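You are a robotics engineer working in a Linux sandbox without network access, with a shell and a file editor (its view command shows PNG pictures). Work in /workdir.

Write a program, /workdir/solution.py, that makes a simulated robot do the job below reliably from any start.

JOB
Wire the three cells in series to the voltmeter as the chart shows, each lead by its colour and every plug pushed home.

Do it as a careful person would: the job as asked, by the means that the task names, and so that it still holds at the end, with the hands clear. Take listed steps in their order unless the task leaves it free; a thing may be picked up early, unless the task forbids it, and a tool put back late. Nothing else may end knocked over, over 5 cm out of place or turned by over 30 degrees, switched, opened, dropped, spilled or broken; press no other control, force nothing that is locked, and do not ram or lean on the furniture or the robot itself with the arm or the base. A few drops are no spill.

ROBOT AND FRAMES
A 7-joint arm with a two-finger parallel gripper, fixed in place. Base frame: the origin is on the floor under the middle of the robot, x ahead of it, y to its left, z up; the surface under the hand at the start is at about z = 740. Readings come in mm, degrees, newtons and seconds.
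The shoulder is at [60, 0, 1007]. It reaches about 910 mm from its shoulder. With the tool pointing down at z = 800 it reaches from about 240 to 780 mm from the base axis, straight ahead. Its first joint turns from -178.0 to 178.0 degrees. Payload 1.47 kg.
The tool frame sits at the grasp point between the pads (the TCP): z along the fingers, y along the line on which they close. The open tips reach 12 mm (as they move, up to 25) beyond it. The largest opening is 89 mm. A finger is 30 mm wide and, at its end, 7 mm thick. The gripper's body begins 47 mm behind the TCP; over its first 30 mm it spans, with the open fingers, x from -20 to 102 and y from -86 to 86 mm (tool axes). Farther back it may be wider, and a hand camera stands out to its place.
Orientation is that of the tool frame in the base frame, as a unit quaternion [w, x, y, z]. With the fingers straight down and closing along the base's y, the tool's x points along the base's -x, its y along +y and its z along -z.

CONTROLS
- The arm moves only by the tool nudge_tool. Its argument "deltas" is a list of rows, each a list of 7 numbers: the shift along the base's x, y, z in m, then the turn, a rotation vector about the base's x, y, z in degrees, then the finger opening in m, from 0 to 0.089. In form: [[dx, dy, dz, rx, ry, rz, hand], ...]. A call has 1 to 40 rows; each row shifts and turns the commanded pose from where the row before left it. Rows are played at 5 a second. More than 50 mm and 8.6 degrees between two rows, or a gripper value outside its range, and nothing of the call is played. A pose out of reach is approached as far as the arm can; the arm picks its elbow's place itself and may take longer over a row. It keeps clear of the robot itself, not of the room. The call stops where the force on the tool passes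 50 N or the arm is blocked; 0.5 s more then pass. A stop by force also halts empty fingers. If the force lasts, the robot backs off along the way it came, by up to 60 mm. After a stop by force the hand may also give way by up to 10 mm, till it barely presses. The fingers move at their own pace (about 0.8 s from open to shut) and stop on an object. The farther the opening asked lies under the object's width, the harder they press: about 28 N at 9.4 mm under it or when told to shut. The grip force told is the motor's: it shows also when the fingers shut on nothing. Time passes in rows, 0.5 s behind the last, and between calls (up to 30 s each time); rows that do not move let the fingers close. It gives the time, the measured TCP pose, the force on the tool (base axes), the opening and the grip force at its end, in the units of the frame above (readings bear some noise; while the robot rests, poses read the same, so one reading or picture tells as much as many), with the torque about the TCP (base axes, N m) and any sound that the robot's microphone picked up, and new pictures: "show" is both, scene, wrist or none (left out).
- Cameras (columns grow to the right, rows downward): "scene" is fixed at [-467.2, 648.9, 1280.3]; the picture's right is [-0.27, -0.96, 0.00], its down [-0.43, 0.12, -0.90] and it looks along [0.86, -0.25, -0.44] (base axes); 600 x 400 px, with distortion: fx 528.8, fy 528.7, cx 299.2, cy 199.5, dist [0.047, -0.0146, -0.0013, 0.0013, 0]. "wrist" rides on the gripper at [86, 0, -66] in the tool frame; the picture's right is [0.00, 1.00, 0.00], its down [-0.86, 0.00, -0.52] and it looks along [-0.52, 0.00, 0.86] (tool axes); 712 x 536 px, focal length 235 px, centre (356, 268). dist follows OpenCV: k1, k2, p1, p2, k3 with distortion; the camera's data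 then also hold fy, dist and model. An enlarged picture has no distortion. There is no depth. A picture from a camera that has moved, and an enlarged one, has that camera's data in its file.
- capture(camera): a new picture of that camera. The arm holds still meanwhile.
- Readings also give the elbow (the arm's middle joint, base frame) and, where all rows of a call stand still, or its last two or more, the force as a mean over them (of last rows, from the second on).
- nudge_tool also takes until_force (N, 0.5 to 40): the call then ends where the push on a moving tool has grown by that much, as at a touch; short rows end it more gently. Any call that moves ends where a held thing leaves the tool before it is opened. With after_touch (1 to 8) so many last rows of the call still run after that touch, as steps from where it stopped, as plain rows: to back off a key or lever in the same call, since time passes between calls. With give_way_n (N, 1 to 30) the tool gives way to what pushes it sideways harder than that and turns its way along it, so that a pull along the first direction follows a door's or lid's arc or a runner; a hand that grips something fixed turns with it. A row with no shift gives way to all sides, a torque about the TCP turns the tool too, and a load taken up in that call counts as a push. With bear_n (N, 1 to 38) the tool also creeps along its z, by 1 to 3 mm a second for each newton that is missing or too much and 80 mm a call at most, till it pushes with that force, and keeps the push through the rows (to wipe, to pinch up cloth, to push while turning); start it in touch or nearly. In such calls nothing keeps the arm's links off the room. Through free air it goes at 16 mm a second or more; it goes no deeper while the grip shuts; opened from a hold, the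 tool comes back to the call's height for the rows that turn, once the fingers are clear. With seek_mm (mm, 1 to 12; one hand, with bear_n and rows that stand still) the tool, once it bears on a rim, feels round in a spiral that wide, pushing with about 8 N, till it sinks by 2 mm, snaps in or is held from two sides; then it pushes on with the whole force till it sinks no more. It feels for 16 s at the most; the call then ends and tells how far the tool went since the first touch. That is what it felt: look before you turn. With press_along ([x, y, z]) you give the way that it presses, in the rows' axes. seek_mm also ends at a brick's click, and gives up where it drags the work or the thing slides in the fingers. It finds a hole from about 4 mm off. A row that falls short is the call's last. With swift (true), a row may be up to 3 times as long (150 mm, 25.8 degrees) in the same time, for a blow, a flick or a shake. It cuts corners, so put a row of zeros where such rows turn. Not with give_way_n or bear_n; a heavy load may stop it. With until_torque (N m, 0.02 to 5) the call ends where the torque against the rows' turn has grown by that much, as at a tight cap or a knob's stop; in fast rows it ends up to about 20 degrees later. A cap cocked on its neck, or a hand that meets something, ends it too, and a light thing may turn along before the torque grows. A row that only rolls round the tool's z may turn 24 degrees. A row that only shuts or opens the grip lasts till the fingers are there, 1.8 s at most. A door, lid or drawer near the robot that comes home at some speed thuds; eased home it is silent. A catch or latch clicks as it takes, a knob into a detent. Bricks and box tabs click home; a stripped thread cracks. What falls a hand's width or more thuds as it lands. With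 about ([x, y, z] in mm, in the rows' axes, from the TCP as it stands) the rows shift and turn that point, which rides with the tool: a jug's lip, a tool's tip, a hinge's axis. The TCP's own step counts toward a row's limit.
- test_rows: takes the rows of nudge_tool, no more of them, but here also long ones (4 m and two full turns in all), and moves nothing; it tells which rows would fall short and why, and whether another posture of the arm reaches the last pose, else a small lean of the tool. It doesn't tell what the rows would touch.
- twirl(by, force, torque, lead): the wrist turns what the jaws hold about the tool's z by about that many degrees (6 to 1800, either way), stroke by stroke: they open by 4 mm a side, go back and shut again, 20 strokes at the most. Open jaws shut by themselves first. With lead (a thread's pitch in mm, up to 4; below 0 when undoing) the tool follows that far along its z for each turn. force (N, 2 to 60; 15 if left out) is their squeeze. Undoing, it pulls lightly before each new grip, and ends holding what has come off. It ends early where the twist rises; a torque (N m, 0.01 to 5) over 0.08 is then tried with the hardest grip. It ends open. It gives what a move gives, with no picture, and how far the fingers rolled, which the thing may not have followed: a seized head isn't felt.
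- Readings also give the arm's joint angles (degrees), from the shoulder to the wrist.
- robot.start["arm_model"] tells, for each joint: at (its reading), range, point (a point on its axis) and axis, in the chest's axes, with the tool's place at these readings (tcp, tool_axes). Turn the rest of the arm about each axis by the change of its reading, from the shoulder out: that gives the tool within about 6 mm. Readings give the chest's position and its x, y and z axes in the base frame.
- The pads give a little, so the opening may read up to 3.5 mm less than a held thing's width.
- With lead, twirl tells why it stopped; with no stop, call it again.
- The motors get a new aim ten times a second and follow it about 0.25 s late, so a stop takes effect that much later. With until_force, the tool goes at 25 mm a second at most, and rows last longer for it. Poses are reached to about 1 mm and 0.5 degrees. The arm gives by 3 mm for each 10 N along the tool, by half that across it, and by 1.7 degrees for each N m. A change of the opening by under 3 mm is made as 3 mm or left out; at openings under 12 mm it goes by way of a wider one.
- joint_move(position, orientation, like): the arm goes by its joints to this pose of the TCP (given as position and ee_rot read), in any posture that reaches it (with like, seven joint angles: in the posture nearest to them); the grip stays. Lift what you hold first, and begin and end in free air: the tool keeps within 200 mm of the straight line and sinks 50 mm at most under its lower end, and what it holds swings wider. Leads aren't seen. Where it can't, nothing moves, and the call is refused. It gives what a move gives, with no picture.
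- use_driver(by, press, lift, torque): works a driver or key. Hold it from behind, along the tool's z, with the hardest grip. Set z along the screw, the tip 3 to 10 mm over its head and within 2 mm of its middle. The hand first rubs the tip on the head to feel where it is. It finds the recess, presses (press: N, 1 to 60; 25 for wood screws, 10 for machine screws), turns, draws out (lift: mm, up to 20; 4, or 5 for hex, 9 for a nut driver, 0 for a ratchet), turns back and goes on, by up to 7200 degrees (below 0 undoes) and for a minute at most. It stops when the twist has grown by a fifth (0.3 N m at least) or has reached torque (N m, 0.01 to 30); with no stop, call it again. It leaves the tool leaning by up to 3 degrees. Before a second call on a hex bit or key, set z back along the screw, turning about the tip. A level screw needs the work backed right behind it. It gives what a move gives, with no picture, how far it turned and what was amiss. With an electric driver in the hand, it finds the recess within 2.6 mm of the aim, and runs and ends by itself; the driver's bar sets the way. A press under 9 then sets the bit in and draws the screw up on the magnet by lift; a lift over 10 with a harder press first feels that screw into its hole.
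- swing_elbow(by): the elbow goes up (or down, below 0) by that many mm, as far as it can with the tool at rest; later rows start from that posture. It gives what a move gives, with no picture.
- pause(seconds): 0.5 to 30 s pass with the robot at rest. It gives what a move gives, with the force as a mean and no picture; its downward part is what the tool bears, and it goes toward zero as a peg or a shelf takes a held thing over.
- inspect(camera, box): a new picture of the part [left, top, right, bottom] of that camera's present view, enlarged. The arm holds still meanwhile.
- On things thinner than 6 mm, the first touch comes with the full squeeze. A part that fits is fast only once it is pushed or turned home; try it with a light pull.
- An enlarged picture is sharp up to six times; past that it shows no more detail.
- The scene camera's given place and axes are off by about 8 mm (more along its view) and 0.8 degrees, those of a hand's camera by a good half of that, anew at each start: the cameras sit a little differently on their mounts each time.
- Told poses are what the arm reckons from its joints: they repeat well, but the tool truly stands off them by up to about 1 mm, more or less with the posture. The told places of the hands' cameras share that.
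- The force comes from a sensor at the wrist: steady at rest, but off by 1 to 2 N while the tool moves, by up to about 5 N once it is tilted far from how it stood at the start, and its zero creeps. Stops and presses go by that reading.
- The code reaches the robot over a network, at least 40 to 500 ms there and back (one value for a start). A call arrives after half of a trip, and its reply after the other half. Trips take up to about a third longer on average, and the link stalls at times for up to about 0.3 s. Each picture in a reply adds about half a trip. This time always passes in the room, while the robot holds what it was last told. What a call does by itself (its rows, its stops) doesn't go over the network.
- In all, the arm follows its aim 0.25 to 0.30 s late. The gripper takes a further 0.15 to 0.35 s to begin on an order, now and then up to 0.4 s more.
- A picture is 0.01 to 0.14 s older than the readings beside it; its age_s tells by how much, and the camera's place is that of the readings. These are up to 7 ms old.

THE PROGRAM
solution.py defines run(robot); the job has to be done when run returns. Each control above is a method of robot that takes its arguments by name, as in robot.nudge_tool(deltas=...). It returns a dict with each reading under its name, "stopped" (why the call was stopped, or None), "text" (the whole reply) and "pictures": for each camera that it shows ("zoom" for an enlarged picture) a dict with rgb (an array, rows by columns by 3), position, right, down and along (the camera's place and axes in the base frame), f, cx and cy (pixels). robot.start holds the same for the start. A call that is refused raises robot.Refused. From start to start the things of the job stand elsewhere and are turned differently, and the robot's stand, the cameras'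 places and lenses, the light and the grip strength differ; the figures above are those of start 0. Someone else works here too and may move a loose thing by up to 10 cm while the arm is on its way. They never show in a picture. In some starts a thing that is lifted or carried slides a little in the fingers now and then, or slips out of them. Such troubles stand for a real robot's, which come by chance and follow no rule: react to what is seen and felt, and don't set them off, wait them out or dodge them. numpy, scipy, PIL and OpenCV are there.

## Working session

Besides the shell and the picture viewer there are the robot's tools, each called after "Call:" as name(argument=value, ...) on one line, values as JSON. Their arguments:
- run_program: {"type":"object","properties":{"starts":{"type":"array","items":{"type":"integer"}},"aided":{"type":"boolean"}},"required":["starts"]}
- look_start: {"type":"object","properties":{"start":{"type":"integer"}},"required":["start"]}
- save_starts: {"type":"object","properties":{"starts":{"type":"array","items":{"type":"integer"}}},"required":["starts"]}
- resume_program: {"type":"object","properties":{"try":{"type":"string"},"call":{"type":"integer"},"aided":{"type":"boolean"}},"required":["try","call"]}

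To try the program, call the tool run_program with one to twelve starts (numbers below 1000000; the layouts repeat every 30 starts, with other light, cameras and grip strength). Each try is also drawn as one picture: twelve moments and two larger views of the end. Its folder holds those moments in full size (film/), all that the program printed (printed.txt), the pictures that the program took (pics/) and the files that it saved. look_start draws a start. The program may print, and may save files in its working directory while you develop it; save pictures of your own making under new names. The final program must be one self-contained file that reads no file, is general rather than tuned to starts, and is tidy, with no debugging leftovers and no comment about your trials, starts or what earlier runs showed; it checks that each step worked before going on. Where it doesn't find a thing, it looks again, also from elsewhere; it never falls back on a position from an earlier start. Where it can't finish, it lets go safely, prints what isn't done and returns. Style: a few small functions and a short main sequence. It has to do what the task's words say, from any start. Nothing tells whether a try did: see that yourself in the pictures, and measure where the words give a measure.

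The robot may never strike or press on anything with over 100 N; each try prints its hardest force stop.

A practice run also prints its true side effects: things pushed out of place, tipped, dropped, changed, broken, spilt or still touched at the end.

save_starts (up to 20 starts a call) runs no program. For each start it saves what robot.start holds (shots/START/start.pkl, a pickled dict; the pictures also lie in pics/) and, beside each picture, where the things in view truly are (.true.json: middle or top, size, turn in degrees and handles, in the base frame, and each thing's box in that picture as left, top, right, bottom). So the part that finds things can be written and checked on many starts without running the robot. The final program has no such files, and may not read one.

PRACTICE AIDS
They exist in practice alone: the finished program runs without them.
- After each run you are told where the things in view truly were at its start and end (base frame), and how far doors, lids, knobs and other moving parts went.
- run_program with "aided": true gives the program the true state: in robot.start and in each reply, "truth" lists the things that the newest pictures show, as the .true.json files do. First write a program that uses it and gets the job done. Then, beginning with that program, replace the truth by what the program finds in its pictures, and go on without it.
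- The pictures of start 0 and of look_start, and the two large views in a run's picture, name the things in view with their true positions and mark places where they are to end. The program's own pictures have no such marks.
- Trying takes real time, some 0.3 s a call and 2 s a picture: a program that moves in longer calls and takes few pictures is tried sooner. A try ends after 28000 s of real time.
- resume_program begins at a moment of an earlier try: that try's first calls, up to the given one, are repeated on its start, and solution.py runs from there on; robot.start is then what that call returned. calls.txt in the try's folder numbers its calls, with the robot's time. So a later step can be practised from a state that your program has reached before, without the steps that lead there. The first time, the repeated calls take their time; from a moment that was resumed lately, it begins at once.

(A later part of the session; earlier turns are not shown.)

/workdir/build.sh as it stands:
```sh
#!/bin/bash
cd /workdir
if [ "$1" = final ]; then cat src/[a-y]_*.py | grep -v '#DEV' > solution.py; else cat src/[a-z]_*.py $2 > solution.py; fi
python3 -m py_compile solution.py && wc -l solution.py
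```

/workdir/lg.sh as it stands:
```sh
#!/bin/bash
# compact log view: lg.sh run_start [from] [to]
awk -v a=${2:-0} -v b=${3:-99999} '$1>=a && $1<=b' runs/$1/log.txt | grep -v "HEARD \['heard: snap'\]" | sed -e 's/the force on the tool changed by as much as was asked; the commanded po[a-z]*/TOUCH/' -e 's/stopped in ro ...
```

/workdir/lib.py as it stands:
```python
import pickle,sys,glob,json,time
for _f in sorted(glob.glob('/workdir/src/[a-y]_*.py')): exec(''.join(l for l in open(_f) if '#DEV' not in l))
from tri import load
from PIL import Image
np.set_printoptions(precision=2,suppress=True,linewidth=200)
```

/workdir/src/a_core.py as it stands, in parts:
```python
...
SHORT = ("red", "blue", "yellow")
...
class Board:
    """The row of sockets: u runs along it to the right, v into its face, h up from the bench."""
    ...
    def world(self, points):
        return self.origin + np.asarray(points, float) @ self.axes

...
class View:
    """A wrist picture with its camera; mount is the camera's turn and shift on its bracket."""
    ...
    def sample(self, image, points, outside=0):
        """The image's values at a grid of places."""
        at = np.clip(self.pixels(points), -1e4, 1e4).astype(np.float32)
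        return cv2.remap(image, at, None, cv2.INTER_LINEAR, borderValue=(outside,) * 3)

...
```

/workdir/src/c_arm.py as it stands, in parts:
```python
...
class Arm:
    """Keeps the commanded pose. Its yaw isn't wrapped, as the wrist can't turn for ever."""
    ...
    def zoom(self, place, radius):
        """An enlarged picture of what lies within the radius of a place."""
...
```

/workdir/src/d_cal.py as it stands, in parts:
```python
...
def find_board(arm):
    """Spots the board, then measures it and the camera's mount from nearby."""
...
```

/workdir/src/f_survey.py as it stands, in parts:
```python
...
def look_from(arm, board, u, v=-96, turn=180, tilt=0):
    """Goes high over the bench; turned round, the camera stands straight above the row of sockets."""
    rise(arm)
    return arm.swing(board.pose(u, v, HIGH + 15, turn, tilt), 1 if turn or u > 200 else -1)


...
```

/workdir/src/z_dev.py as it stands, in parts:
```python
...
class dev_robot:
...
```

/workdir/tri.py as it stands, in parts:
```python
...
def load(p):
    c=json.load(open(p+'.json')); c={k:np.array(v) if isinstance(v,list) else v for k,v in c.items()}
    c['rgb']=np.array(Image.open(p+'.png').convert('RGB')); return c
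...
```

```bash
cd /workdir; cat > ov.sh <<'E'
#!/bin/bash
# overview: tasks with the abnormal events
W=${W:-150} ./lg.sh $1 $2 $3 | grep -E "SURVEY|TASK|LAY|HEARD|SHORT|force on|again|REFUSED$X" | sed -e '/SURVEY/s/ 0\.[0-9][0-9]//g' -e 's/SURVEY//' -e 's/ cost / c/' -e 's/ grip / g/' -e 's/TASK //' | awk '{$2=""; print}'
E
chmod +x ov.sh; for s in 5 19; do echo == $s; ./ov.sh 015_start$s; done
```

```text
== 5
18  2 8 bla(-86,42,12) bla(557,36,7) blu(-46,-78,-23) blu(61,-127,-25) red(204,-38,-1) red(324,-37,-0) yel(38
18  yellow [492. -80.] side -1 -> Zn2 clear c-5.66 g0.17
25  LAY [700. -207. 30.5] -69.33
34  2 9 bla(-86,41,13) bla(557,35,7) blu(-46,-78,-23) blu(61,-127,-25) red(204,-38,-0) red(324,-37,-0) yel(48
34  red [324. -37.] side 1 -> V+ seat c1.22 g1.04
59  4 17 bla(-86,42,12) bla(557,35,7) blu(-46,-78,-23) blu(61,-127,-24) red(319,-121,35) yel(482,-105,29) ye
59  red [319. -121.] side 1 -> Cu3 seat c0.80 g0.47
80  2 7 bla(-86,42,12) bla(557,35,8) blu(-45,-78,-23) blu(62,-127,-24) yel(482,-104,31) yel(715,-201,-70)
80  blue [62. -127.] side -1 -> Zn3 seat c1.48 g0.94
101  2 7 bla(-86,41,13) bla(557,35,8) blu(71,-130,74) yel(482,-103,31) yel(715,-201,-71)
101  blue [71. -130.] side 1 -> Cu2 seat c2.18 g1.01
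108  LAY [88.5 -132.5 33. ] 71.83
117  2 7 bla(-85,39,16) bla(557,35,8) blu(70,-127,75) yel(481,-103,31) yel(715,-201,-72)
117  blue [70. -127.] side 1 -> Cu2 seat c4.89 g1.22
130  2 8 bla(-86,39,13) bla(557,36,8) blu(67,-109,73) yel(482,-103,30) yel(716,-201,-72)
130  blue [67. -109.] side 1 -> Cu2 seat c4.99 g1.33
137  LAY [83.8 -111.5 33. ] 73.17
146  2 7 bla(-85,39,12) bla(556,35,9) blu(68,-106,72) yel(482,-104,30) yel(716,-201,-72)
146  blue [68. -106.] side 1 -> Cu2 seat c5.40 g1.75
159  2 7 bla(-85,39,11) bla(557,35,7) blu(69,-88,63) yel(482,-104,31) yel(716,-201,-71)
159  blue [69. -88.] cord side -1 -> Cu2 clear c5.91 g0.90
165  LAY [280. -140. 29.] -89.83
174  2 7 bla(-62,-2,53) bla(556,35,22) blu(167,-106,38) yel(482,-104,30) yel(715,-200,-71)
174  blue [167. -106.] side 1 -> Cu2 seat c4.67 g1.05
209  LAY [243.6 -106.6 30.5] 12.24
218  2 7 bla(-5,-15,68) bla(557,35,23) blu(233,-92,-0) yel(483,-104,30) yel(716,-201,-72)
218  blue [233. -92.] side -1 -> Cu2 seat c0.87 g0.66
239  2 5 bla(-12,-21,46) bla(557,35,23) yel(483,-104,30) yel(716,-201,-72)
239  yellow [483. -104.] side 1 -> Cu1 turn c2.61 g0.51
247  LAY [50.1 -203.7 30.5] 36.31
256  2 8 bla(-12,-20,46) bla(556,35,23) yel(41,-190,23) yel(240,-229,-37)
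256  yellow [41. -190.] side -1 -> Cu1 seat c0.61 g0.50
277  2 4 bla(-12,-21,46) bla(557,35,23) yel(187,-234,-109)
277  yellow [187. -234.] side -1 -> Zn2 seat c0.51 g0.42
298  2 2 bla(-11,-20,46) bla(556,36,22)
298  black [556. 36.] cord side 1 -> COM clear c5.43 g0.43
304  LAY [540. -140. 29.] 25.31
313  2 2 bla(-11,-21,46) bla(537,-49,6)
313  black [537. -49.] side 1 -> COM seat c0.04 g0.00
334  2 1 bla(-12,-21,46)
334  black [-12. -21.] cord side 1 -> Zn1 clear c13.61 g8.61
340  LAY [-0. -190. 29.] 79.46
341  LAY [83.7 -86.2 27.5] 79.46
350  2 1 bla(-19,-22,51)
350  black [-19. -22.] cord side -1 -> Zn1 clear c13.86 g8.85
356  LAY [-0. -240. 29.] -53.64
357  LAY [102.3 -96.9 27.5] -53.64
366  2 1 bla(-28,-30,46)
366  black [-28. -30.] cord side 1 -> Zn1 clear c12.02 g7.02
372  LAY [-20. -190. 29.] 43.12
381  2 1 bla(-28,-30,46)
381  black [-28. -30.] cord side 1 -> Zn1 clear c13.64 g6.13
387  LAY [-0. -190. 29.] 45.60
406  again Cu2 [193.4 -27.8 68.3] False
423  again Cu2 [193.8 -28. 67.6] False
== 19
18  2 11 bla(-74,-72,3) bla(588,-70,-1) blu(-9,-112,4) blu(110,-111,2) red(177,-102,-26) red(291,-139,-27) ye
18  yellow [368. -64.] side 1 -> Zn2 clear c-5.68 g0.30
25  LAY [700. -107. 30.5] 0.00
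34  2 12 bla(-74,-72,2) bla(587,-69,-2) blu(-9,-113,3) blu(110,-111,2) red(265,-118,58) red(534,-122,-50) yel
34  yellow [698. -88.] side 1 -> Zn2 clear c-5.98 g0.00
41  LAY [680. -157. 30.5] 0.00
50  2 10 bla(-74,-72,3) bla(587,-70,-1) blu(-9,-112,4) blu(109,-111,2) red(264,-117,58) red(534,-123,-51) ye
50  red [264. -117.] side 1 -> Cu3 seat c0.20 g0.00
78  2 8 bla(-74,-73,3) bla(588,-70,-2) blu(-9,-113,4) blu(110,-111,2) red(506,-142,-65) yel(476,-98,12) yel(
78  red [506. -142.] side -1 -> V+ turn c2.99 g0.93
85  LAY [429.5 -153.4 30.5] -38.11
94  2 8 bla(-74,-72,3) bla(587,-70,-2) blu(-9,-113,3) blu(110,-111,2) red(441,-140,-45) yel(475,-99,13) yel(
94  red [441. -140.] side 1 -> V+ seat c1.51 g0.13
122  2 8 bla(-74,-73,4) bla(587,-70,-2) blu(-9,-113,3) blu(109,-111,2) yel(475,-99,14) yel(677,-133,-32)
122  blue [109. -111.] side 1 -> Zn3 seat c0.81 g0.11
143  2 6 bla(-70,-75,56) bla(587,-70,-3) blu(71,-128,70) yel(475,-99,14) yel(677,-133,-32)
143  blue [71. -128.] side 1 -> Cu2 seat c1.43 g0.86
164  2 5 bla(-70,-75,56) bla(587,-70,-3) yel(475,-99,14) yel(677,-133,-32)
164  yellow [475. -99.] side 1 -> Cu1 seat c1.57 g0.03
196  7 7 bla(-69,-76,53) bla(563,-86,-14)
196  black [563. -86.] side 1 -> COM seat c12.05 g0.00
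227  7 5 bla(-69,-76,51)
227  black [-69. -76.] side 1 -> Zn1 turn c14.05 g0.00
234  LAY [-31. -104.4 30.5] 31.80
253  7 3 bla(-41,-88,32)
253  black [-41. -88.] side -1 -> Zn1 seat c12.77 g0.00
291  7 0
313  7 0
335  7 0
```

```bash
cd /workdir && ./lg.sh 015_start5 101 158 | grep -v swing;  ./lg.sh 015_start5 180 240 | grep -v "swing\|opts\|SURVEY"
```

```text
101 239s SURVEY 2 7 bla(-86,41,13) 0.72 bla(557,35,8) 0.67 blu(71,-130,74) 0.64 yel(482,-103,31) 0.67 yel(715,-201,-71) 0.61
101 239s opts Cu2:s+2.2 Cu1:t+15.0 Zn2:s-16.4 Zn1:k-29.4 COM:k+29.5 Cu1:s-inf Zn1:s-inf Zn1:t+inf COM:t-inf COM:s+inf
101 239s TASK blue [71. -130.] side 1 -> Cu2 seat cost 2.18 grip 1.01
104 245s hover 0.90 roll 0 [-0.3 -2.5 0. ] -1.81 <-0.1,0.1,0,-0> clutter 2.54
107 252s grip 13.90 [0.5, 0.3, 0.5] [0.4 0.4 0.1]
108 252s move row 1: TOUCH left [-0.1 -0.6 59. ] F [0.2, 0.5, -0.2] J [59 26 5 120 22 26 108] o 14.50 
108 252s LAY [88.5 -132.5 33. ] 71.83
110 255s move row 3: TOUCH left [-0.3 0.6 -0.7] F [0.2, 0.5, -0.1] J [58 26 6 120 22 27 107] o 14.50 
117 272s SURVEY 2 7 bla(-85,39,16) 0.73 bla(557,35,8) 0.66 blu(70,-127,75) 0.66 yel(481,-103,31) 0.67 yel(715,-201,-72) 0.61
117 272s opts Cu2:s+4.9 Cu2:k-6.2 Cu1:t+14.8 Zn2:s-16.4 COM:k+29.4 Zn1:k-29.5 Cu1:s-inf Zn1:s-inf Zn1:t+inf COM:t-inf COM:s+inf
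117 272s TASK blue [70. -127.] side 1 -> Cu2 seat cost 4.89 grip 1.22
120 280s hover 0.91 roll 0 [0.2 -2.7 0. ] -2.40 <-0.3,0.4,0,-0> clutter 2.61
123 286s grip 0.90 [-1.0, -3.6, 8.9] [1.9 0.8 4.8]
130 302s SURVEY 2 8 bla(-86,39,13) 0.75 bla(557,36,8) 0.65 blu(67,-109,73) 0.66 yel(482,-103,30) 0.68 yel(716,-201,-72) 0.60
130 302s opts Cu2:s+5.0 Cu2:k-5.8 Cu1:t+14.8 Zn2:s-16.5 COM:k+29.4 Zn1:k-29.5 Cu1:s-inf Zn1:s-inf Zn1:t+inf COM:t-inf COM:s+inf
130 302s TASK blue [67. -109.] side 1 -> Cu2 seat cost 4.99 grip 1.33
133 309s hover 0.91 roll 0 [0.7 -2.5 0. ] 0.14 <0.7,-0.6,0,1> clutter 2.64
136 316s grip 14.50 [-0.1, 0.2, 2.7] [0.7 -0.1 1.5]
137 317s move row 1: TOUCH left [-0.5 0.3 58. ] F [0.1, 0.4, -0.2] J [57 29 6 115 20 30 108] o 14.50 
137 317s LAY [83.8 -111.5 33. ] 73.17
139 320s move row 3: TOUCH left [0.3 -0.4 -1.5] F [0.1, 0.1, 0.4] J [57 29 6 115 20 29 107] o 14.50 
146 336s SURVEY 2 7 bla(-85,39,12) 0.75 bla(556,35,9) 0.70 blu(68,-106,72) 0.64 yel(482,-104,30) 0.68 yel(716,-201,-72) 0.61
146 336s opts Cu2:s+5.4 Cu2:k-6.0 Cu1:t+14.7 Zn2:s-16.4 COM:k+29.4 Zn1:k-29.5 Cu1:s-inf Zn1:s-inf Zn1:t+inf COM:t-inf COM:s+inf
146 336s TASK blue [68. -106.] side 1 -> Cu2 seat cost 5.40 grip 1.75
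149 344s hover 0.91 roll 0 [0.3 -2.5 0. ] -0.27 <-0.1,0.2,0,1> clutter 2.59
152 351s grip 2.00 [0.2, -1.1, 8.7] [1.8 0.9 5.3]
180 417s grip 14.50 [-0.3, 0.2, 3.3] [0.6 0.8 1.4]
183 422s held blue edge -8.2 pin 3.1 fill 26 fit 0.85 p -4.3 reach 0.0 y -3.0 z -7.0 true [0.8 0.6 -3.1] (-46.0, 69) o 14.50 J [90 26 -39 112 20 54 175]
185 426s hole Cu2 -0.05 0.56 0.94
186 428s aim [-0.5 6. -0.6]
187 430s move row 7: TOUCH left [8.2 8.3 1.3] F [-0.2, 0.4, -0.9] J [91 33 -37 114 37 24 164] o 14.50 
187 430s poke [-0.5 -0.8 0.2] [-0.4 0.1 -0.9]
190 435s held blue edge -7.8 pin 3.1 fill 28 fit 0.85 p -4.2 reach -0.2 y -3.0 z -6.5 true [0.8 1.3 -2.7] (-46.0, 69) o 14.50 J [95 28 -45 112 24 56 173]
192 439s hole Cu2 -0.34 0.40 0.92
193 440s aim [0.4 7. 0.5]
194 442s move row 7: TOUCH left [9.5 8.1 0.3] F [-0.4, -0.7, -0.4] J [91 33 -37 114 36 23 165] o 14.50 
194 442s poke [1. -0.4 1.4] [0.2 -0.8 -0.4]
197 448s held blue edge -7.9 pin 3.5 fill 27 fit 0.85 p -2.7 reach -0.0 y -3.0 z -6.2 true [1. 0.7 -3.2] (-46.0, 69) o 14.50 J [94 28 -44 112 24 56 173]
199 452s hole Cu2 -0.10 0.31 0.86
200 453s aim [0.7 6.6 -1.4]
201 456s move row 8: TOUCH left [7.6 8.4 -0.5] F [-0.1, -0.2, -0.7] J [90 33 -37 113 34 26 166] o 14.50 
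201 456s poke [0.4 -0.3 -0.3] [0.1 -0.2 -0.7]
204 461s held blue edge -7.8 pin 3.2 fill 28 fit 0.85 p -3.8 reach 0.3 y -2.9 z -6.4 true [0.3 0.4 -3.1] (-46.0, 70) o 14.50 J [94 27 -43 112 23 55 174]
206 465s hole Cu2 -0.34 0.43 0.91
207 466s aim [0.5 6. 2.2]
208 468s move row 7: TOUCH left [8.1 6.7 -0.2] F [-0.2, -0.2, -0.6] J [89 33 -35 114 35 23 166] o 14.50 
208 468s poke [0.7 -0.9 3.1] [0. -0.3 -0.6]
209 470s LAY [243.6 -106.6 30.5] 12.24
211 477s move row 6: TOUCH left [-0.9 0.1 -4.2] F [-0.1, 0.4, 0.5] J [77 26 -27 126 41 19 140] o 14.50 
218 493s TASK blue [233. -92.] side -1 -> Cu2 seat cost 0.87 grip 0.66
221 500s hover 0.92 roll 0 [1.1 -1.4 0. ] 0.64 <-1.1,0.4,0,0> clutter 2.57
224 507s grip 13.90 [0.2, 0.6, 0.1] [-0.4 -0.1 -1.2]
227 513s held blue edge -3.8 pin 3.3 fill 50 fit 0.84 p -1.7 reach 0.0 y -0.3 z -2.0 true [1.2 0.5 -1.3] (-45.0, 70) o 13.90 J [36 22 19 112 -8 52 -165]
229 517s hole Cu2 -0.09 0.18 0.91
230 518s aim [-0.4 6.5 -0.8]
231 521s poke [0.1 -10.8 0.7] [-0.8 -2.1 -1.5]
232 524s move row 9: TOUCH left [18.9 18.1 1.5] F [-2.1, -1.6, -0.7] J [41 31 13 107 -18 29 -159] o 13.90 
232 524s push 22 [193.5 -28. 71.5] [-0.3 -2.6 -0.7] True
239 540s TASK yellow [483. -104.] side 1 -> Cu1 turn cost 2.61 grip 0.51
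```

View /workdir/runs/015_start5/film.png

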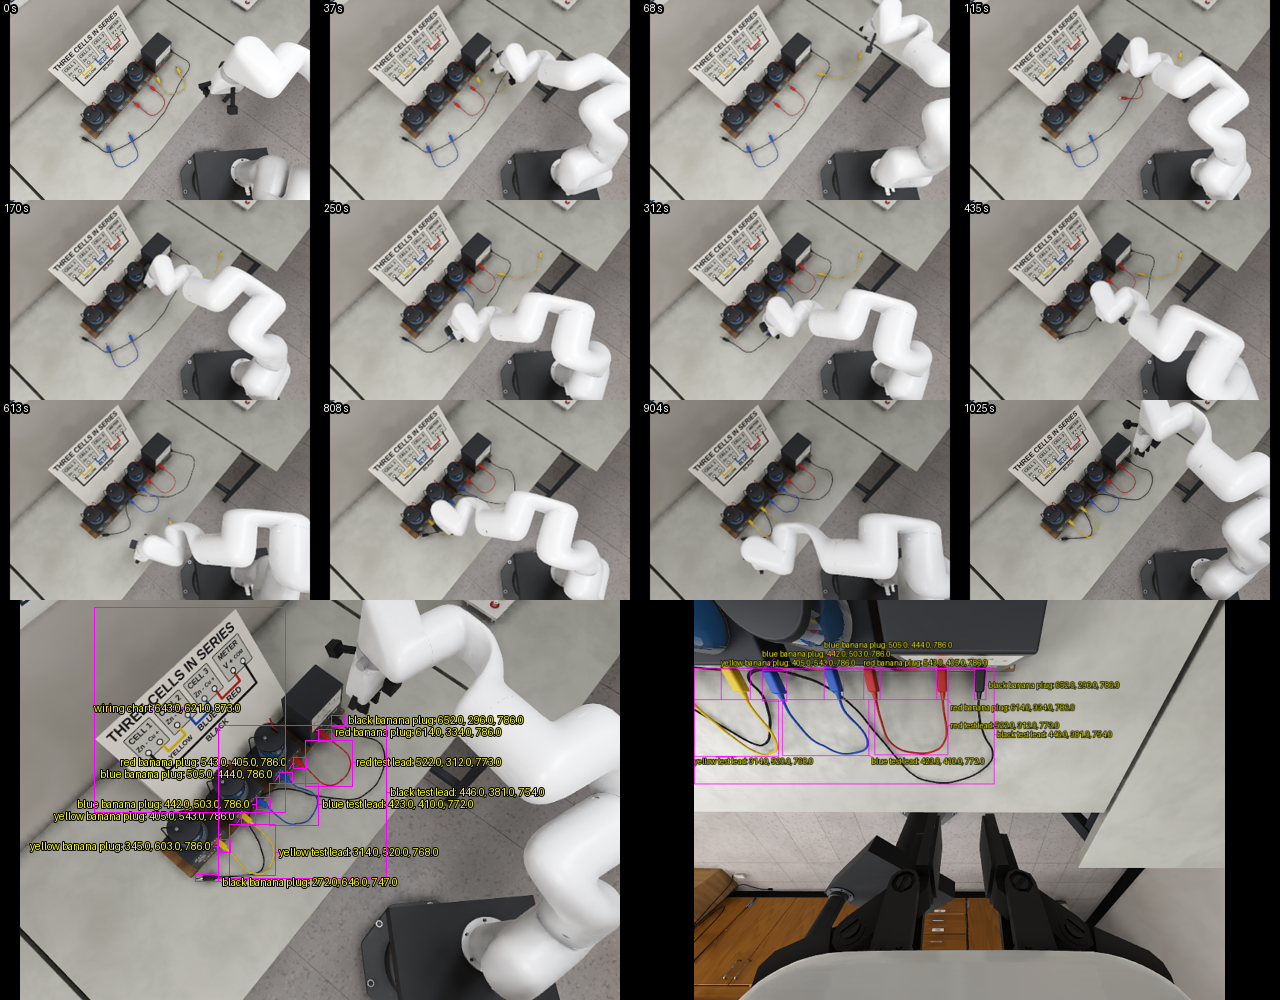

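```bash
cd /workdir && cat > zs.py <<'E'
# zs.py run kind n1 n2 ... : pictures taken by these (log) call numbers
import sys,re,glob,os,subprocess
def pics(run):
    # order of picture calls in calls.txt equals the order of files
    L=[l for l in open(f'runs/{run}/calls.txt')]
    return L
run=sys.argv[1]
print(''.join(pics(run)[:8]))
E
python3 zs.py 015_start5; grep -n "inspect\|capture" runs/015_start5/calls.txt | head -12 | cut -c1-150; ls runs/015_start5/pics/*.png | head -16 | tr '\n' ' '
```

```text
1 2.6 s joint_move
2 5.3 s nudge_tool
3 5.4 s capture
4 7.5 s nudge_tool
5 7.6 s inspect
6 9.8 s nudge_tool
7 10.0 s capture
8 12.4 s nudge_tool

3:3 5.4 s capture
5:5 7.6 s inspect
7:7 10.0 s capture
9:9 12.5 s capture
11:11 15.2 s capture
13:13 16.9 s capture
16:16 23.8 s capture
18:18 26.3 s capture
21:21 34.8 s inspect
32:32 73.1 s capture
34:34 75.8 s capture
37:37 83.0 s inspect
runs/015_start5/pics/000_scene.png runs/015_start5/pics/000_wrist.png runs/015_start5/pics/004_wrist.png runs/015_start5/pics/006_zoom.png runs/015_start5/pics/008_wrist.png runs/015_start5/pics/011_wrist.png runs/015_start5/pics/013_wrist.png runs/015_start5/pics/015_wrist.png runs/015_start5/pics/019_wrist.png runs/015_start5/pics/022_wrist.png runs/015_start5/pics/026_zoom.png runs/015_start5/pics/042_wrist.png runs/015_start5/pics/045_wrist.png runs/015_start5/pics/049_zoom.png runs/015_start5/pics/057_zoom.png runs/015_start5/pics/060_zoom.png 
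```

```bash
cd /workdir && cat > zs.py <<'E'
"""zs.py cols scale run:call,call ... : montage of the pictures taken by these calls (or the last one before) -> v/a.png"""
import sys,glob
from PIL import Image,ImageDraw
cols,sc=int(sys.argv[1]),float(sys.argv[2]); ims=[]
for a in sys.argv[3:]:
    run,ns=a.split(':')
    calls=[int(l.split()[0]) for l in open(f'runs/{run}/calls.txt') if 'capture' in l or 'inspect' in l]
    fs=sorted(glob.glob(f'runs/{run}/pics/*.png'),key=lambda f:int(f.split('/')[-1].split('_')[0]))[2:]
    for n in map(int,ns.split(',')):
        i=max(k for k,c in enumerate(calls) if c<=n)
        im=Image.open(fs[i]).convert('RGB')
        if 'zoom' in fs[i]: im=im.rotate(180)
        im=im.resize((int(712*sc),int(536*sc)),Image.LANCZOS); ImageDraw.Draw(im).text((3,3),f'{run}:{calls[i]}',fill=(255,0,255)); ims.append(im)
w,h=ims[0].size; M=Image.new('RGB',(w*cols,h*((len(ims)+cols-1)//cols)))
for k,i in enumerate(ims): M.paste(i,(k%cols*w,k//cols*h))
M.save('v/a.png')
E
python3 zs.py 4 0.55 015_start5:101,104,120,133,149,174,177,183,218,221,227,239
```

```text
(no output)
```

View /workdir/v/a.png

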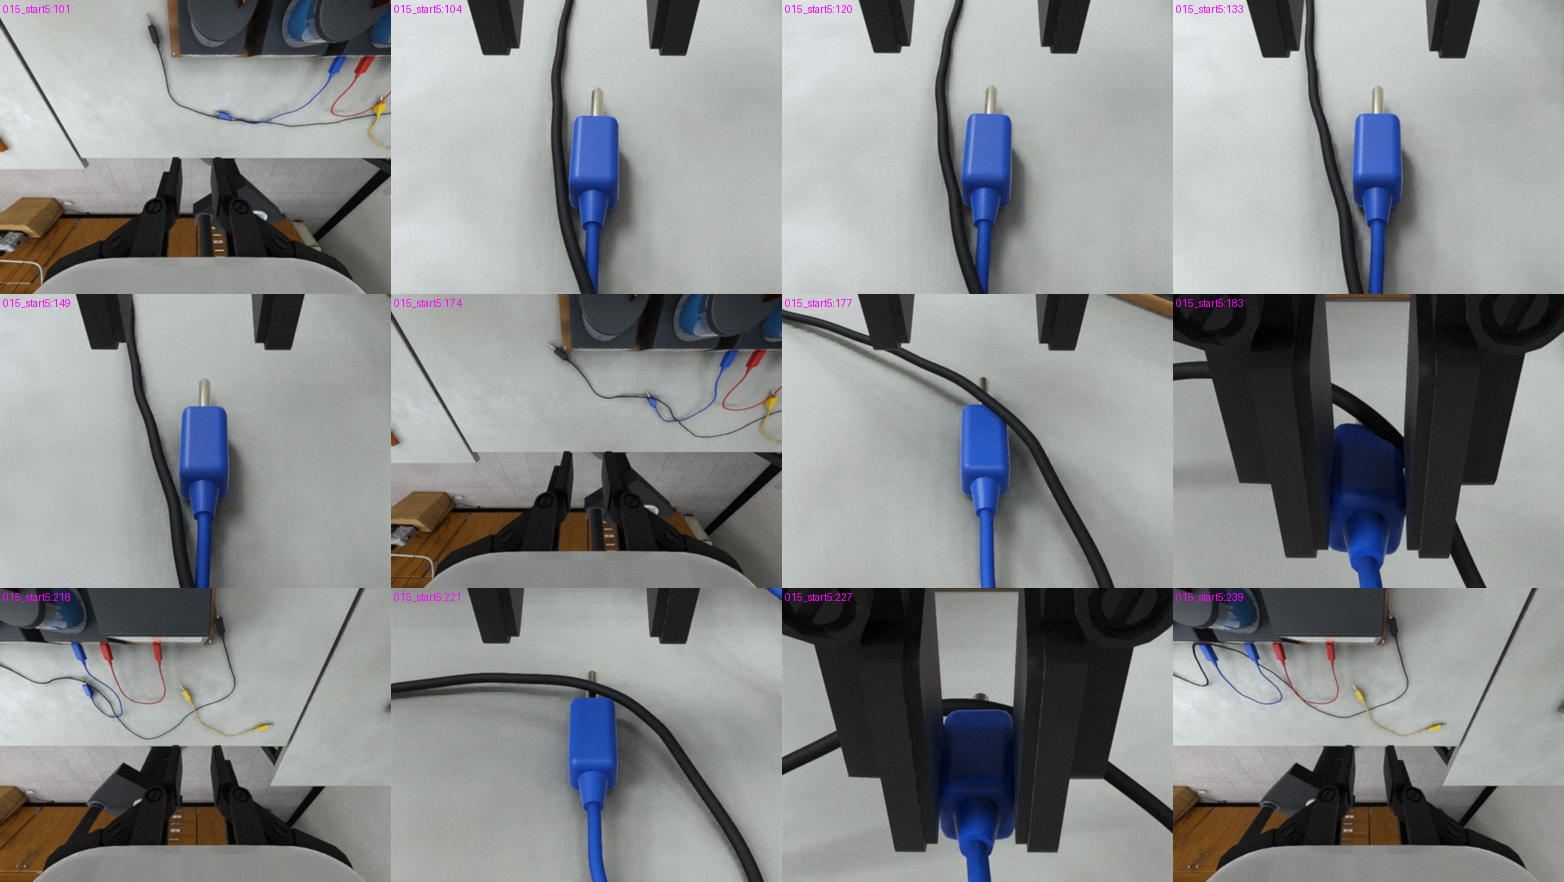

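```bash
cd /workdir && cat > probe.py <<'E'

def run(robot):
    robot = dev_robot(robot)
    arm = Arm(robot)
    board = find_board(arm)
    out = []
    for u in (20, 240, 460):
        look_from(arm, board, u, -150)
        for du in (-70, 70):
            v = arm.zoom(board.world([u + du, -160, 3]), 70)
            out.append((v.picture, arm.mount))
    _pickle.dump((out, (*board.origin[:2], board.yaw)), open("z.pkl", "wb"))
E
./build.sh dev probe.py
```

```text
1078 solution.py
```

Call:
run_program(starts=[2,4,5,11,16,19,23,28], aided=true)

```text
start 2: the program ran to its end; ended at 28 s after 23 calls; force stops 0; side effects: none; picture: runs/016_start2/film.png
truly, at the start (base frame, mm): yellow test lead middle [505.0, 128.0, 744.0]; yellow banana plug middle [495.0, 228.0, 747.0], turned -31.0 degrees; yellow banana plug middle [598.0, 167.0, 747.0], turned -31.0 degrees; blue test lead middle [413.0, 354.0, 744.0]; blue banana plug middle [401.0, 452.0, 747.0], turned -32.0 degrees; blue banana plug middle [510.0, 393.0, 747.0], turned -33.0 degrees; red test lead middle [438.0, 297.0, 746.0]; red banana plug middle [418.0, 395.0, 748.0], turned -25.0 degrees; red banana plug middle [527.0, 345.0, 747.0], turned -26.0 degrees; black test lead middle [440.0, 290.0, 742.0]; black banana plug middle [353.0, 636.0, 747.0], turned -54.0 degrees; black banana plug middle [745.0, 106.0, 747.0], turned -53.0 degrees
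truly, at the end (base frame, mm): yellow test lead middle [505.0, 128.0, 744.0]; yellow banana plug middle [495.0, 228.0, 747.0], turned -31.0 degrees; yellow banana plug middle [598.0, 167.0, 747.0], turned -31.0 degrees; blue test lead middle [413.0, 354.0, 744.0]; blue banana plug middle [401.0, 452.0, 747.0], turned -32.0 degrees; blue banana plug middle [510.0, 393.0, 747.0], turned -33.0 degrees; red test lead middle [438.0, 297.0, 746.0]; red banana plug middle [418.0, 395.0, 748.0], turned -25.0 degrees; red banana plug middle [527.0, 345.0, 747.0], turned -26.0 degrees; black test lead middle [440.0, 290.0, 742.0]; black banana plug middle [353.0, 636.0, 747.0], turned -54.0 degrees; black banana plug middle [745.0, 106.0, 747.0], turned -53.0 degrees

start 4: the program ran to its end; ended at 36 s after 23 calls; force stops 0; side effects: none; picture: runs/016_start4/film.png
truly, at the start (base frame, mm): yellow test lead middle [454.0, 168.0, 743.0]; yellow banana plug middle [465.0, 268.0, 747.0], turned -43.0 degrees; yellow banana plug middle [553.0, 186.0, 747.0], turned -43.0 degrees; blue test lead middle [313.0, 347.0, 743.0]; blue banana plug middle [328.0, 446.0, 747.0], turned -45.0 degrees; blue banana plug middle [413.0, 361.0, 747.0], turned -46.0 degrees; red test lead middle [448.0, 339.0, 743.0]; red banana plug middle [456.0, 432.0, 747.0], turned -37.0 degrees; red banana plug middle [552.0, 360.0, 747.0], turned -37.0 degrees; black test lead middle [471.0, 227.0, 742.0]; black banana plug middle [274.0, 523.0, 747.0], turned -31.0 degrees; black banana plug middle [822.0, 154.0, 747.0], turned -34.0 degrees
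truly, at the end (base frame, mm): yellow test lead middle [454.0, 168.0, 743.0]; yellow banana plug middle [465.0, 268.0, 747.0], turned -43.0 degrees; yellow banana plug middle [553.0, 186.0, 747.0], turned -43.0 degrees; blue test lead middle [313.0, 347.0, 743.0]; blue banana plug middle [328.0, 446.0, 747.0], turned -45.0 degrees; blue banana plug middle [413.0, 361.0, 747.0], turned -46.0 degrees; red test lead middle [448.0, 339.0, 743.0]; red banana plug middle [456.0, 432.0, 747.0], turned -37.0 degrees; red banana plug middle [552.0, 360.0, 747.0], turned -37.0 degrees; black test lead middle [471.0, 227.0, 742.0]; black banana plug middle [274.0, 523.0, 747.0], turned -31.0 degrees; black banana plug middle [822.0, 154.0, 747.0], turned -34.0 degrees

start 5: the program ran to its end; ended at 28 s after 23 calls; force stops 0; side effects: none; picture: runs/016_start5/film.png
truly, at the start (base frame, mm): yellow test lead middle [510.0, 271.0, 745.0]; yellow banana plug middle [564.0, 355.0, 747.0], turned -71.0 degrees; yellow banana plug middle [607.0, 243.0, 747.0], turned -69.0 degrees; blue test lead middle [174.0, 541.0, 743.0]; blue banana plug middle [229.0, 625.0, 747.0], turned -68.0 degrees; blue banana plug middle [270.0, 516.0, 747.0], turned -69.0 degrees; red test lead middle [417.0, 378.0, 743.0]; red banana plug middle [432.0, 477.0, 747.0], turned -45.0 degrees; red banana plug middle [517.0, 392.0, 747.0], turned -45.0 degrees; black test lead middle [406.0, 389.0, 744.0]; black banana plug middle [282.0, 739.0, 747.0], turned -32.0 degrees; black banana plug middle [734.0, 278.0, 747.0], turned -39.0 degrees
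truly, at the end (base frame, mm): yellow test lead middle [510.0, 271.0, 745.0]; yellow banana plug middle [564.0, 355.0, 747.0], turned -71.0 degrees; yellow banana plug middle [607.0, 243.0, 747.0], turned -69.0 degrees; blue test lead middle [174.0, 541.0, 743.0]; blue banana plug middle [229.0, 625.0, 747.0], turned -68.0 degrees; blue banana plug middle [270.0, 516.0, 747.0], turned -69.0 degrees; red test lead middle [417.0, 378.0, 743.0]; red banana plug middle [432.0, 477.0, 747.0], turned -45.0 degrees; red banana plug middle [517.0, 392.0, 747.0], turned -45.0 degrees; black test lead middle [406.0, 389.0, 744.0]; black banana plug middle [282.0, 739.0, 747.0], turned -32.0 degrees; black banana plug middle [734.0, 278.0, 747.0], turned -39.0 degrees

start 11: the program ran to its end; ended at 30 s after 23 calls; force stops 0; side effects: none; picture: runs/016_start11/film.png
truly, at the start (base frame, mm): yellow test lead middle [621.0, 158.0, 743.0]; yellow banana plug middle [640.0, 257.0, 747.0], turned -48.0 degrees; yellow banana plug middle [721.0, 168.0, 747.0], turned -48.0 degrees; blue test lead middle [267.0, 442.0, 743.0]; blue banana plug middle [305.0, 535.0, 747.0], turned -59.0 degrees; blue banana plug middle [368.0, 433.0, 747.0], turned -59.0 degrees; red test lead middle [389.0, 414.0, 743.0]; red banana plug middle [411.0, 512.0, 747.0], turned -49.0 degrees; red banana plug middle [489.0, 421.0, 747.0], turned -49.0 degrees; black test lead middle [454.0, 292.0, 742.0]; black banana plug middle [352.0, 633.0, 747.0], turned -51.0 degrees; black banana plug middle [765.0, 119.0, 747.0], turned -51.0 degrees
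truly, at the end (base frame, mm): yellow test lead middle [621.0, 158.0, 743.0]; yellow banana plug middle [640.0, 257.0, 747.0], turned -48.0 degrees; yellow banana plug middle [721.0, 168.0, 747.0], turned -48.0 degrees; blue test lead middle [267.0, 442.0, 743.0]; blue banana plug middle [305.0, 535.0, 747.0], turned -59.0 degrees; blue banana plug middle [368.0, 433.0, 747.0], turned -59.0 degrees; red test lead middle [389.0, 414.0, 743.0]; red banana plug middle [411.0, 512.0, 747.0], turned -49.0 degrees; red banana plug middle [489.0, 421.0, 747.0], turned -49.0 degrees; black test lead middle [454.0, 292.0, 742.0]; black banana plug middle [352.0, 633.0, 747.0], turned -51.0 degrees; black banana plug middle [765.0, 119.0, 747.0], turned -51.0 degrees

start 16: the program ran to its end; ended at 31 s after 23 calls; force stops 0; side effects: none; picture: runs/016_start16/film.png
truly, at the start (base frame, mm): yellow test lead middle [481.0, 191.0, 746.0]; yellow banana plug middle [540.0, 275.0, 747.0], turned -70.0 degrees; yellow banana plug middle [574.0, 163.0, 747.0], turned -68.0 degrees; blue test lead middle [269.0, 452.0, 744.0]; blue banana plug middle [234.0, 545.0, 747.0], turned -17.0 degrees; blue banana plug middle [350.0, 514.0, 747.0], turned -17.0 degrees; red test lead middle [391.0, 322.0, 745.0]; red banana plug middle [353.0, 415.0, 747.0], turned -15.0 degrees; red banana plug middle [469.0, 384.0, 747.0], turned -14.0 degrees; black test lead middle [382.0, 343.0, 742.0]; black banana plug middle [290.0, 687.0, 747.0], turned -53.0 degrees; black banana plug middle [686.0, 159.0, 747.0], turned -53.0 degrees
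truly, at the end (base frame, mm): yellow test lead middle [481.0, 191.0, 746.0]; yellow banana plug middle [540.0, 275.0, 747.0], turned -70.0 degrees; yellow banana plug middle [574.0, 163.0, 747.0], turned -68.0 degrees; blue test lead middle [269.0, 452.0, 744.0]; blue banana plug middle [234.0, 545.0, 747.0], turned -17.0 degrees; blue banana plug middle [350.0, 514.0, 747.0], turned -17.0 degrees; red test lead middle [391.0, 322.0, 745.0]; red banana plug middle [353.0, 415.0, 747.0], turned -15.0 degrees; red banana plug middle [469.0, 384.0, 747.0], turned -14.0 degrees; black test lead middle [382.0, 343.0, 742.0]; black banana plug middle [290.0, 687.0, 747.0], turned -53.0 degrees; black banana plug middle [686.0, 159.0, 747.0], turned -53.0 degrees

start 19: the program ran to its end; ended at 32 s after 23 calls; force stops 0; side effects: none; picture: runs/016_start19/film.png
truly, at the start (base frame, mm): yellow test lead middle [462.0, 235.0, 743.0]; yellow banana plug middle [489.0, 332.0, 747.0], turned -52.0 degrees; yellow banana plug middle [563.0, 237.0, 747.0], turned -52.0 degrees; blue test lead middle [251.0, 369.0, 744.0]; blue banana plug middle [265.0, 469.0, 747.0], turned -42.0 degrees; blue banana plug middle [349.0, 386.0, 747.0], turned -42.0 degrees; red test lead middle [354.0, 262.0, 743.0]; red banana plug middle [402.0, 344.0, 747.0], turned -71.0 degrees; red banana plug middle [457.0, 237.0, 747.0], turned -70.0 degrees; black test lead middle [380.0, 216.0, 743.0]; black banana plug middle [245.0, 543.0, 747.0], turned -43.0 degrees; black banana plug middle [714.0, 78.0, 747.0], turned -46.0 degrees
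truly, at the end (base frame, mm): yellow test lead middle [462.0, 235.0, 743.0]; yellow banana plug middle [489.0, 332.0, 747.0], turned -52.0 degrees; yellow banana plug middle [563.0, 237.0, 747.0], turned -52.0 degrees; blue test lead middle [251.0, 369.0, 744.0]; blue banana plug middle [265.0, 469.0, 747.0], turned -42.0 degrees; blue banana plug middle [349.0, 386.0, 747.0], turned -42.0 degrees; red test lead middle [354.0, 262.0, 743.0]; red banana plug middle [402.0, 344.0, 747.0], turned -71.0 degrees; red banana plug middle [457.0, 237.0, 747.0], turned -70.0 degrees; black test lead middle [380.0, 216.0, 743.0]; black banana plug middle [245.0, 543.0, 747.0], turned -43.0 degrees; black banana plug middle [714.0, 78.0, 747.0], turned -46.0 degrees

start 23: the program ran to its end; ended at 31 s after 23 calls; force stops 0; side effects: none; picture: runs/016_start23/film.png
truly, at the start (base frame, mm): yellow test lead middle [355.0, 192.0, 743.0]; yellow banana plug middle [365.0, 292.0, 747.0], turned -43.0 degrees; yellow banana plug middle [454.0, 211.0, 747.0], turned -43.0 degrees; blue test lead middle [196.0, 447.0, 743.0]; blue banana plug middle [224.0, 544.0, 747.0], turned -53.0 degrees; blue banana plug middle [297.0, 448.0, 747.0], turned -53.0 degrees; red test lead middle [345.0, 298.0, 743.0]; red banana plug middle [399.0, 379.0, 747.0], turned -71.0 degrees; red banana plug middle [442.0, 276.0, 747.0], turned -67.0 degrees; black test lead middle [360.0, 258.0, 742.0]; black banana plug middle [180.0, 565.0, 747.0], turned -37.0 degrees; black banana plug middle [710.0, 172.0, 747.0], turned -37.0 degrees
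truly, at the end (base frame, mm): yellow test lead middle [355.0, 192.0, 743.0]; yellow banana plug middle [365.0, 292.0, 747.0], turned -43.0 degrees; yellow banana plug middle [454.0, 211.0, 747.0], turned -43.0 degrees; blue test lead middle [196.0, 447.0, 743.0]; blue banana plug middle [224.0, 544.0, 747.0], turned -53.0 degrees; blue banana plug middle [297.0, 448.0, 747.0], turned -53.0 degrees; red test lead middle [345.0, 298.0, 743.0]; red banana plug middle [399.0, 379.0, 747.0], turned -71.0 degrees; red banana plug middle [442.0, 276.0, 747.0], turned -67.0 degrees; black test lead middle [360.0, 258.0, 742.0]; black banana plug middle [180.0, 565.0, 747.0], turned -37.0 degrees; black banana plug middle [710.0, 172.0, 747.0], turned -37.0 degrees

start 28: the program ran to its end; ended at 28 s after 23 calls; force stops 0; side effects: none; picture: runs/016_start28/film.png
truly, at the start (base frame, mm): yellow test lead middle [487.0, 95.0, 745.0]; yellow banana plug middle [489.0, 196.0, 747.0], turned -38.0 degrees; yellow banana plug middle [584.0, 121.0, 747.0], turned -38.0 degrees; blue test lead middle [232.0, 324.0, 746.0]; blue banana plug middle [242.0, 423.0, 747.0], turned -42.0 degrees; blue banana plug middle [331.0, 344.0, 747.0], turned -42.0 degrees; red test lead middle [488.0, 190.0, 743.0]; red banana plug middle [484.0, 291.0, 747.0], turned -34.0 degrees; red banana plug middle [583.0, 224.0, 747.0], turned -34.0 degrees; black test lead middle [313.0, 280.0, 742.0]; black banana plug middle [145.0, 594.0, 747.0], turned -40.0 degrees; black banana plug middle [653.0, 173.0, 747.0], turned -40.0 degrees
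truly, at the end (base frame, mm): yellow test lead middle [487.0, 95.0, 745.0]; yellow banana plug middle [489.0, 196.0, 747.0], turned -38.0 degrees; yellow banana plug middle [584.0, 121.0, 747.0], turned -38.0 degrees; blue test lead middle [232.0, 324.0, 746.0]; blue banana plug middle [242.0, 423.0, 747.0], turned -42.0 degrees; blue banana plug middle [331.0, 344.0, 747.0], turned -42.0 degrees; red test lead middle [488.0, 190.0, 743.0]; red banana plug middle [484.0, 291.0, 747.0], turned -34.0 degrees; red banana plug middle [583.0, 224.0, 747.0], turned -34.0 degrees; black test lead middle [313.0, 280.0, 742.0]; black banana plug middle [145.0, 594.0, 747.0], turned -40.0 degrees; black banana plug middle [653.0, 173.0, 747.0], turned -40.0 degrees
```

```bash
cd /workdir && cat > t_z.py <<'E'
from lib import *
ims=[]
for st in (2,4,5,11,16,19,23,28):
    out,b=pickle.load(open(f'runs/016_start{st}/z.pkl','rb')); b=Board(*b)
    U,V=np.meshgrid(np.arange(-100,600,0.4),np.arange(-105,-235,-0.4)); G=b.world(np.stack([U,V,0*U+3],-1)); im=np.zeros(U.shape+(3,),np.uint8)
    cs=[-50,90,170,310,390,530]; k=np.argmin([abs(U-c) for c in cs],0)
    for i,(p,m) in enumerate(out):
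        im[k==i]=View(p,m).sample(p['rgb'],G)[k==i]
    cv2.putText(im,str(st),(3,20),0,0.7,(255,0,255),2); ims.append(im)
Image.fromarray(np.vstack(ims[:4])).save('v/a.png');Image.fromarray(np.vstack(ims[4:])).save('v/b.png')
E
python3 t_z.py
```

```text
(no output)
```

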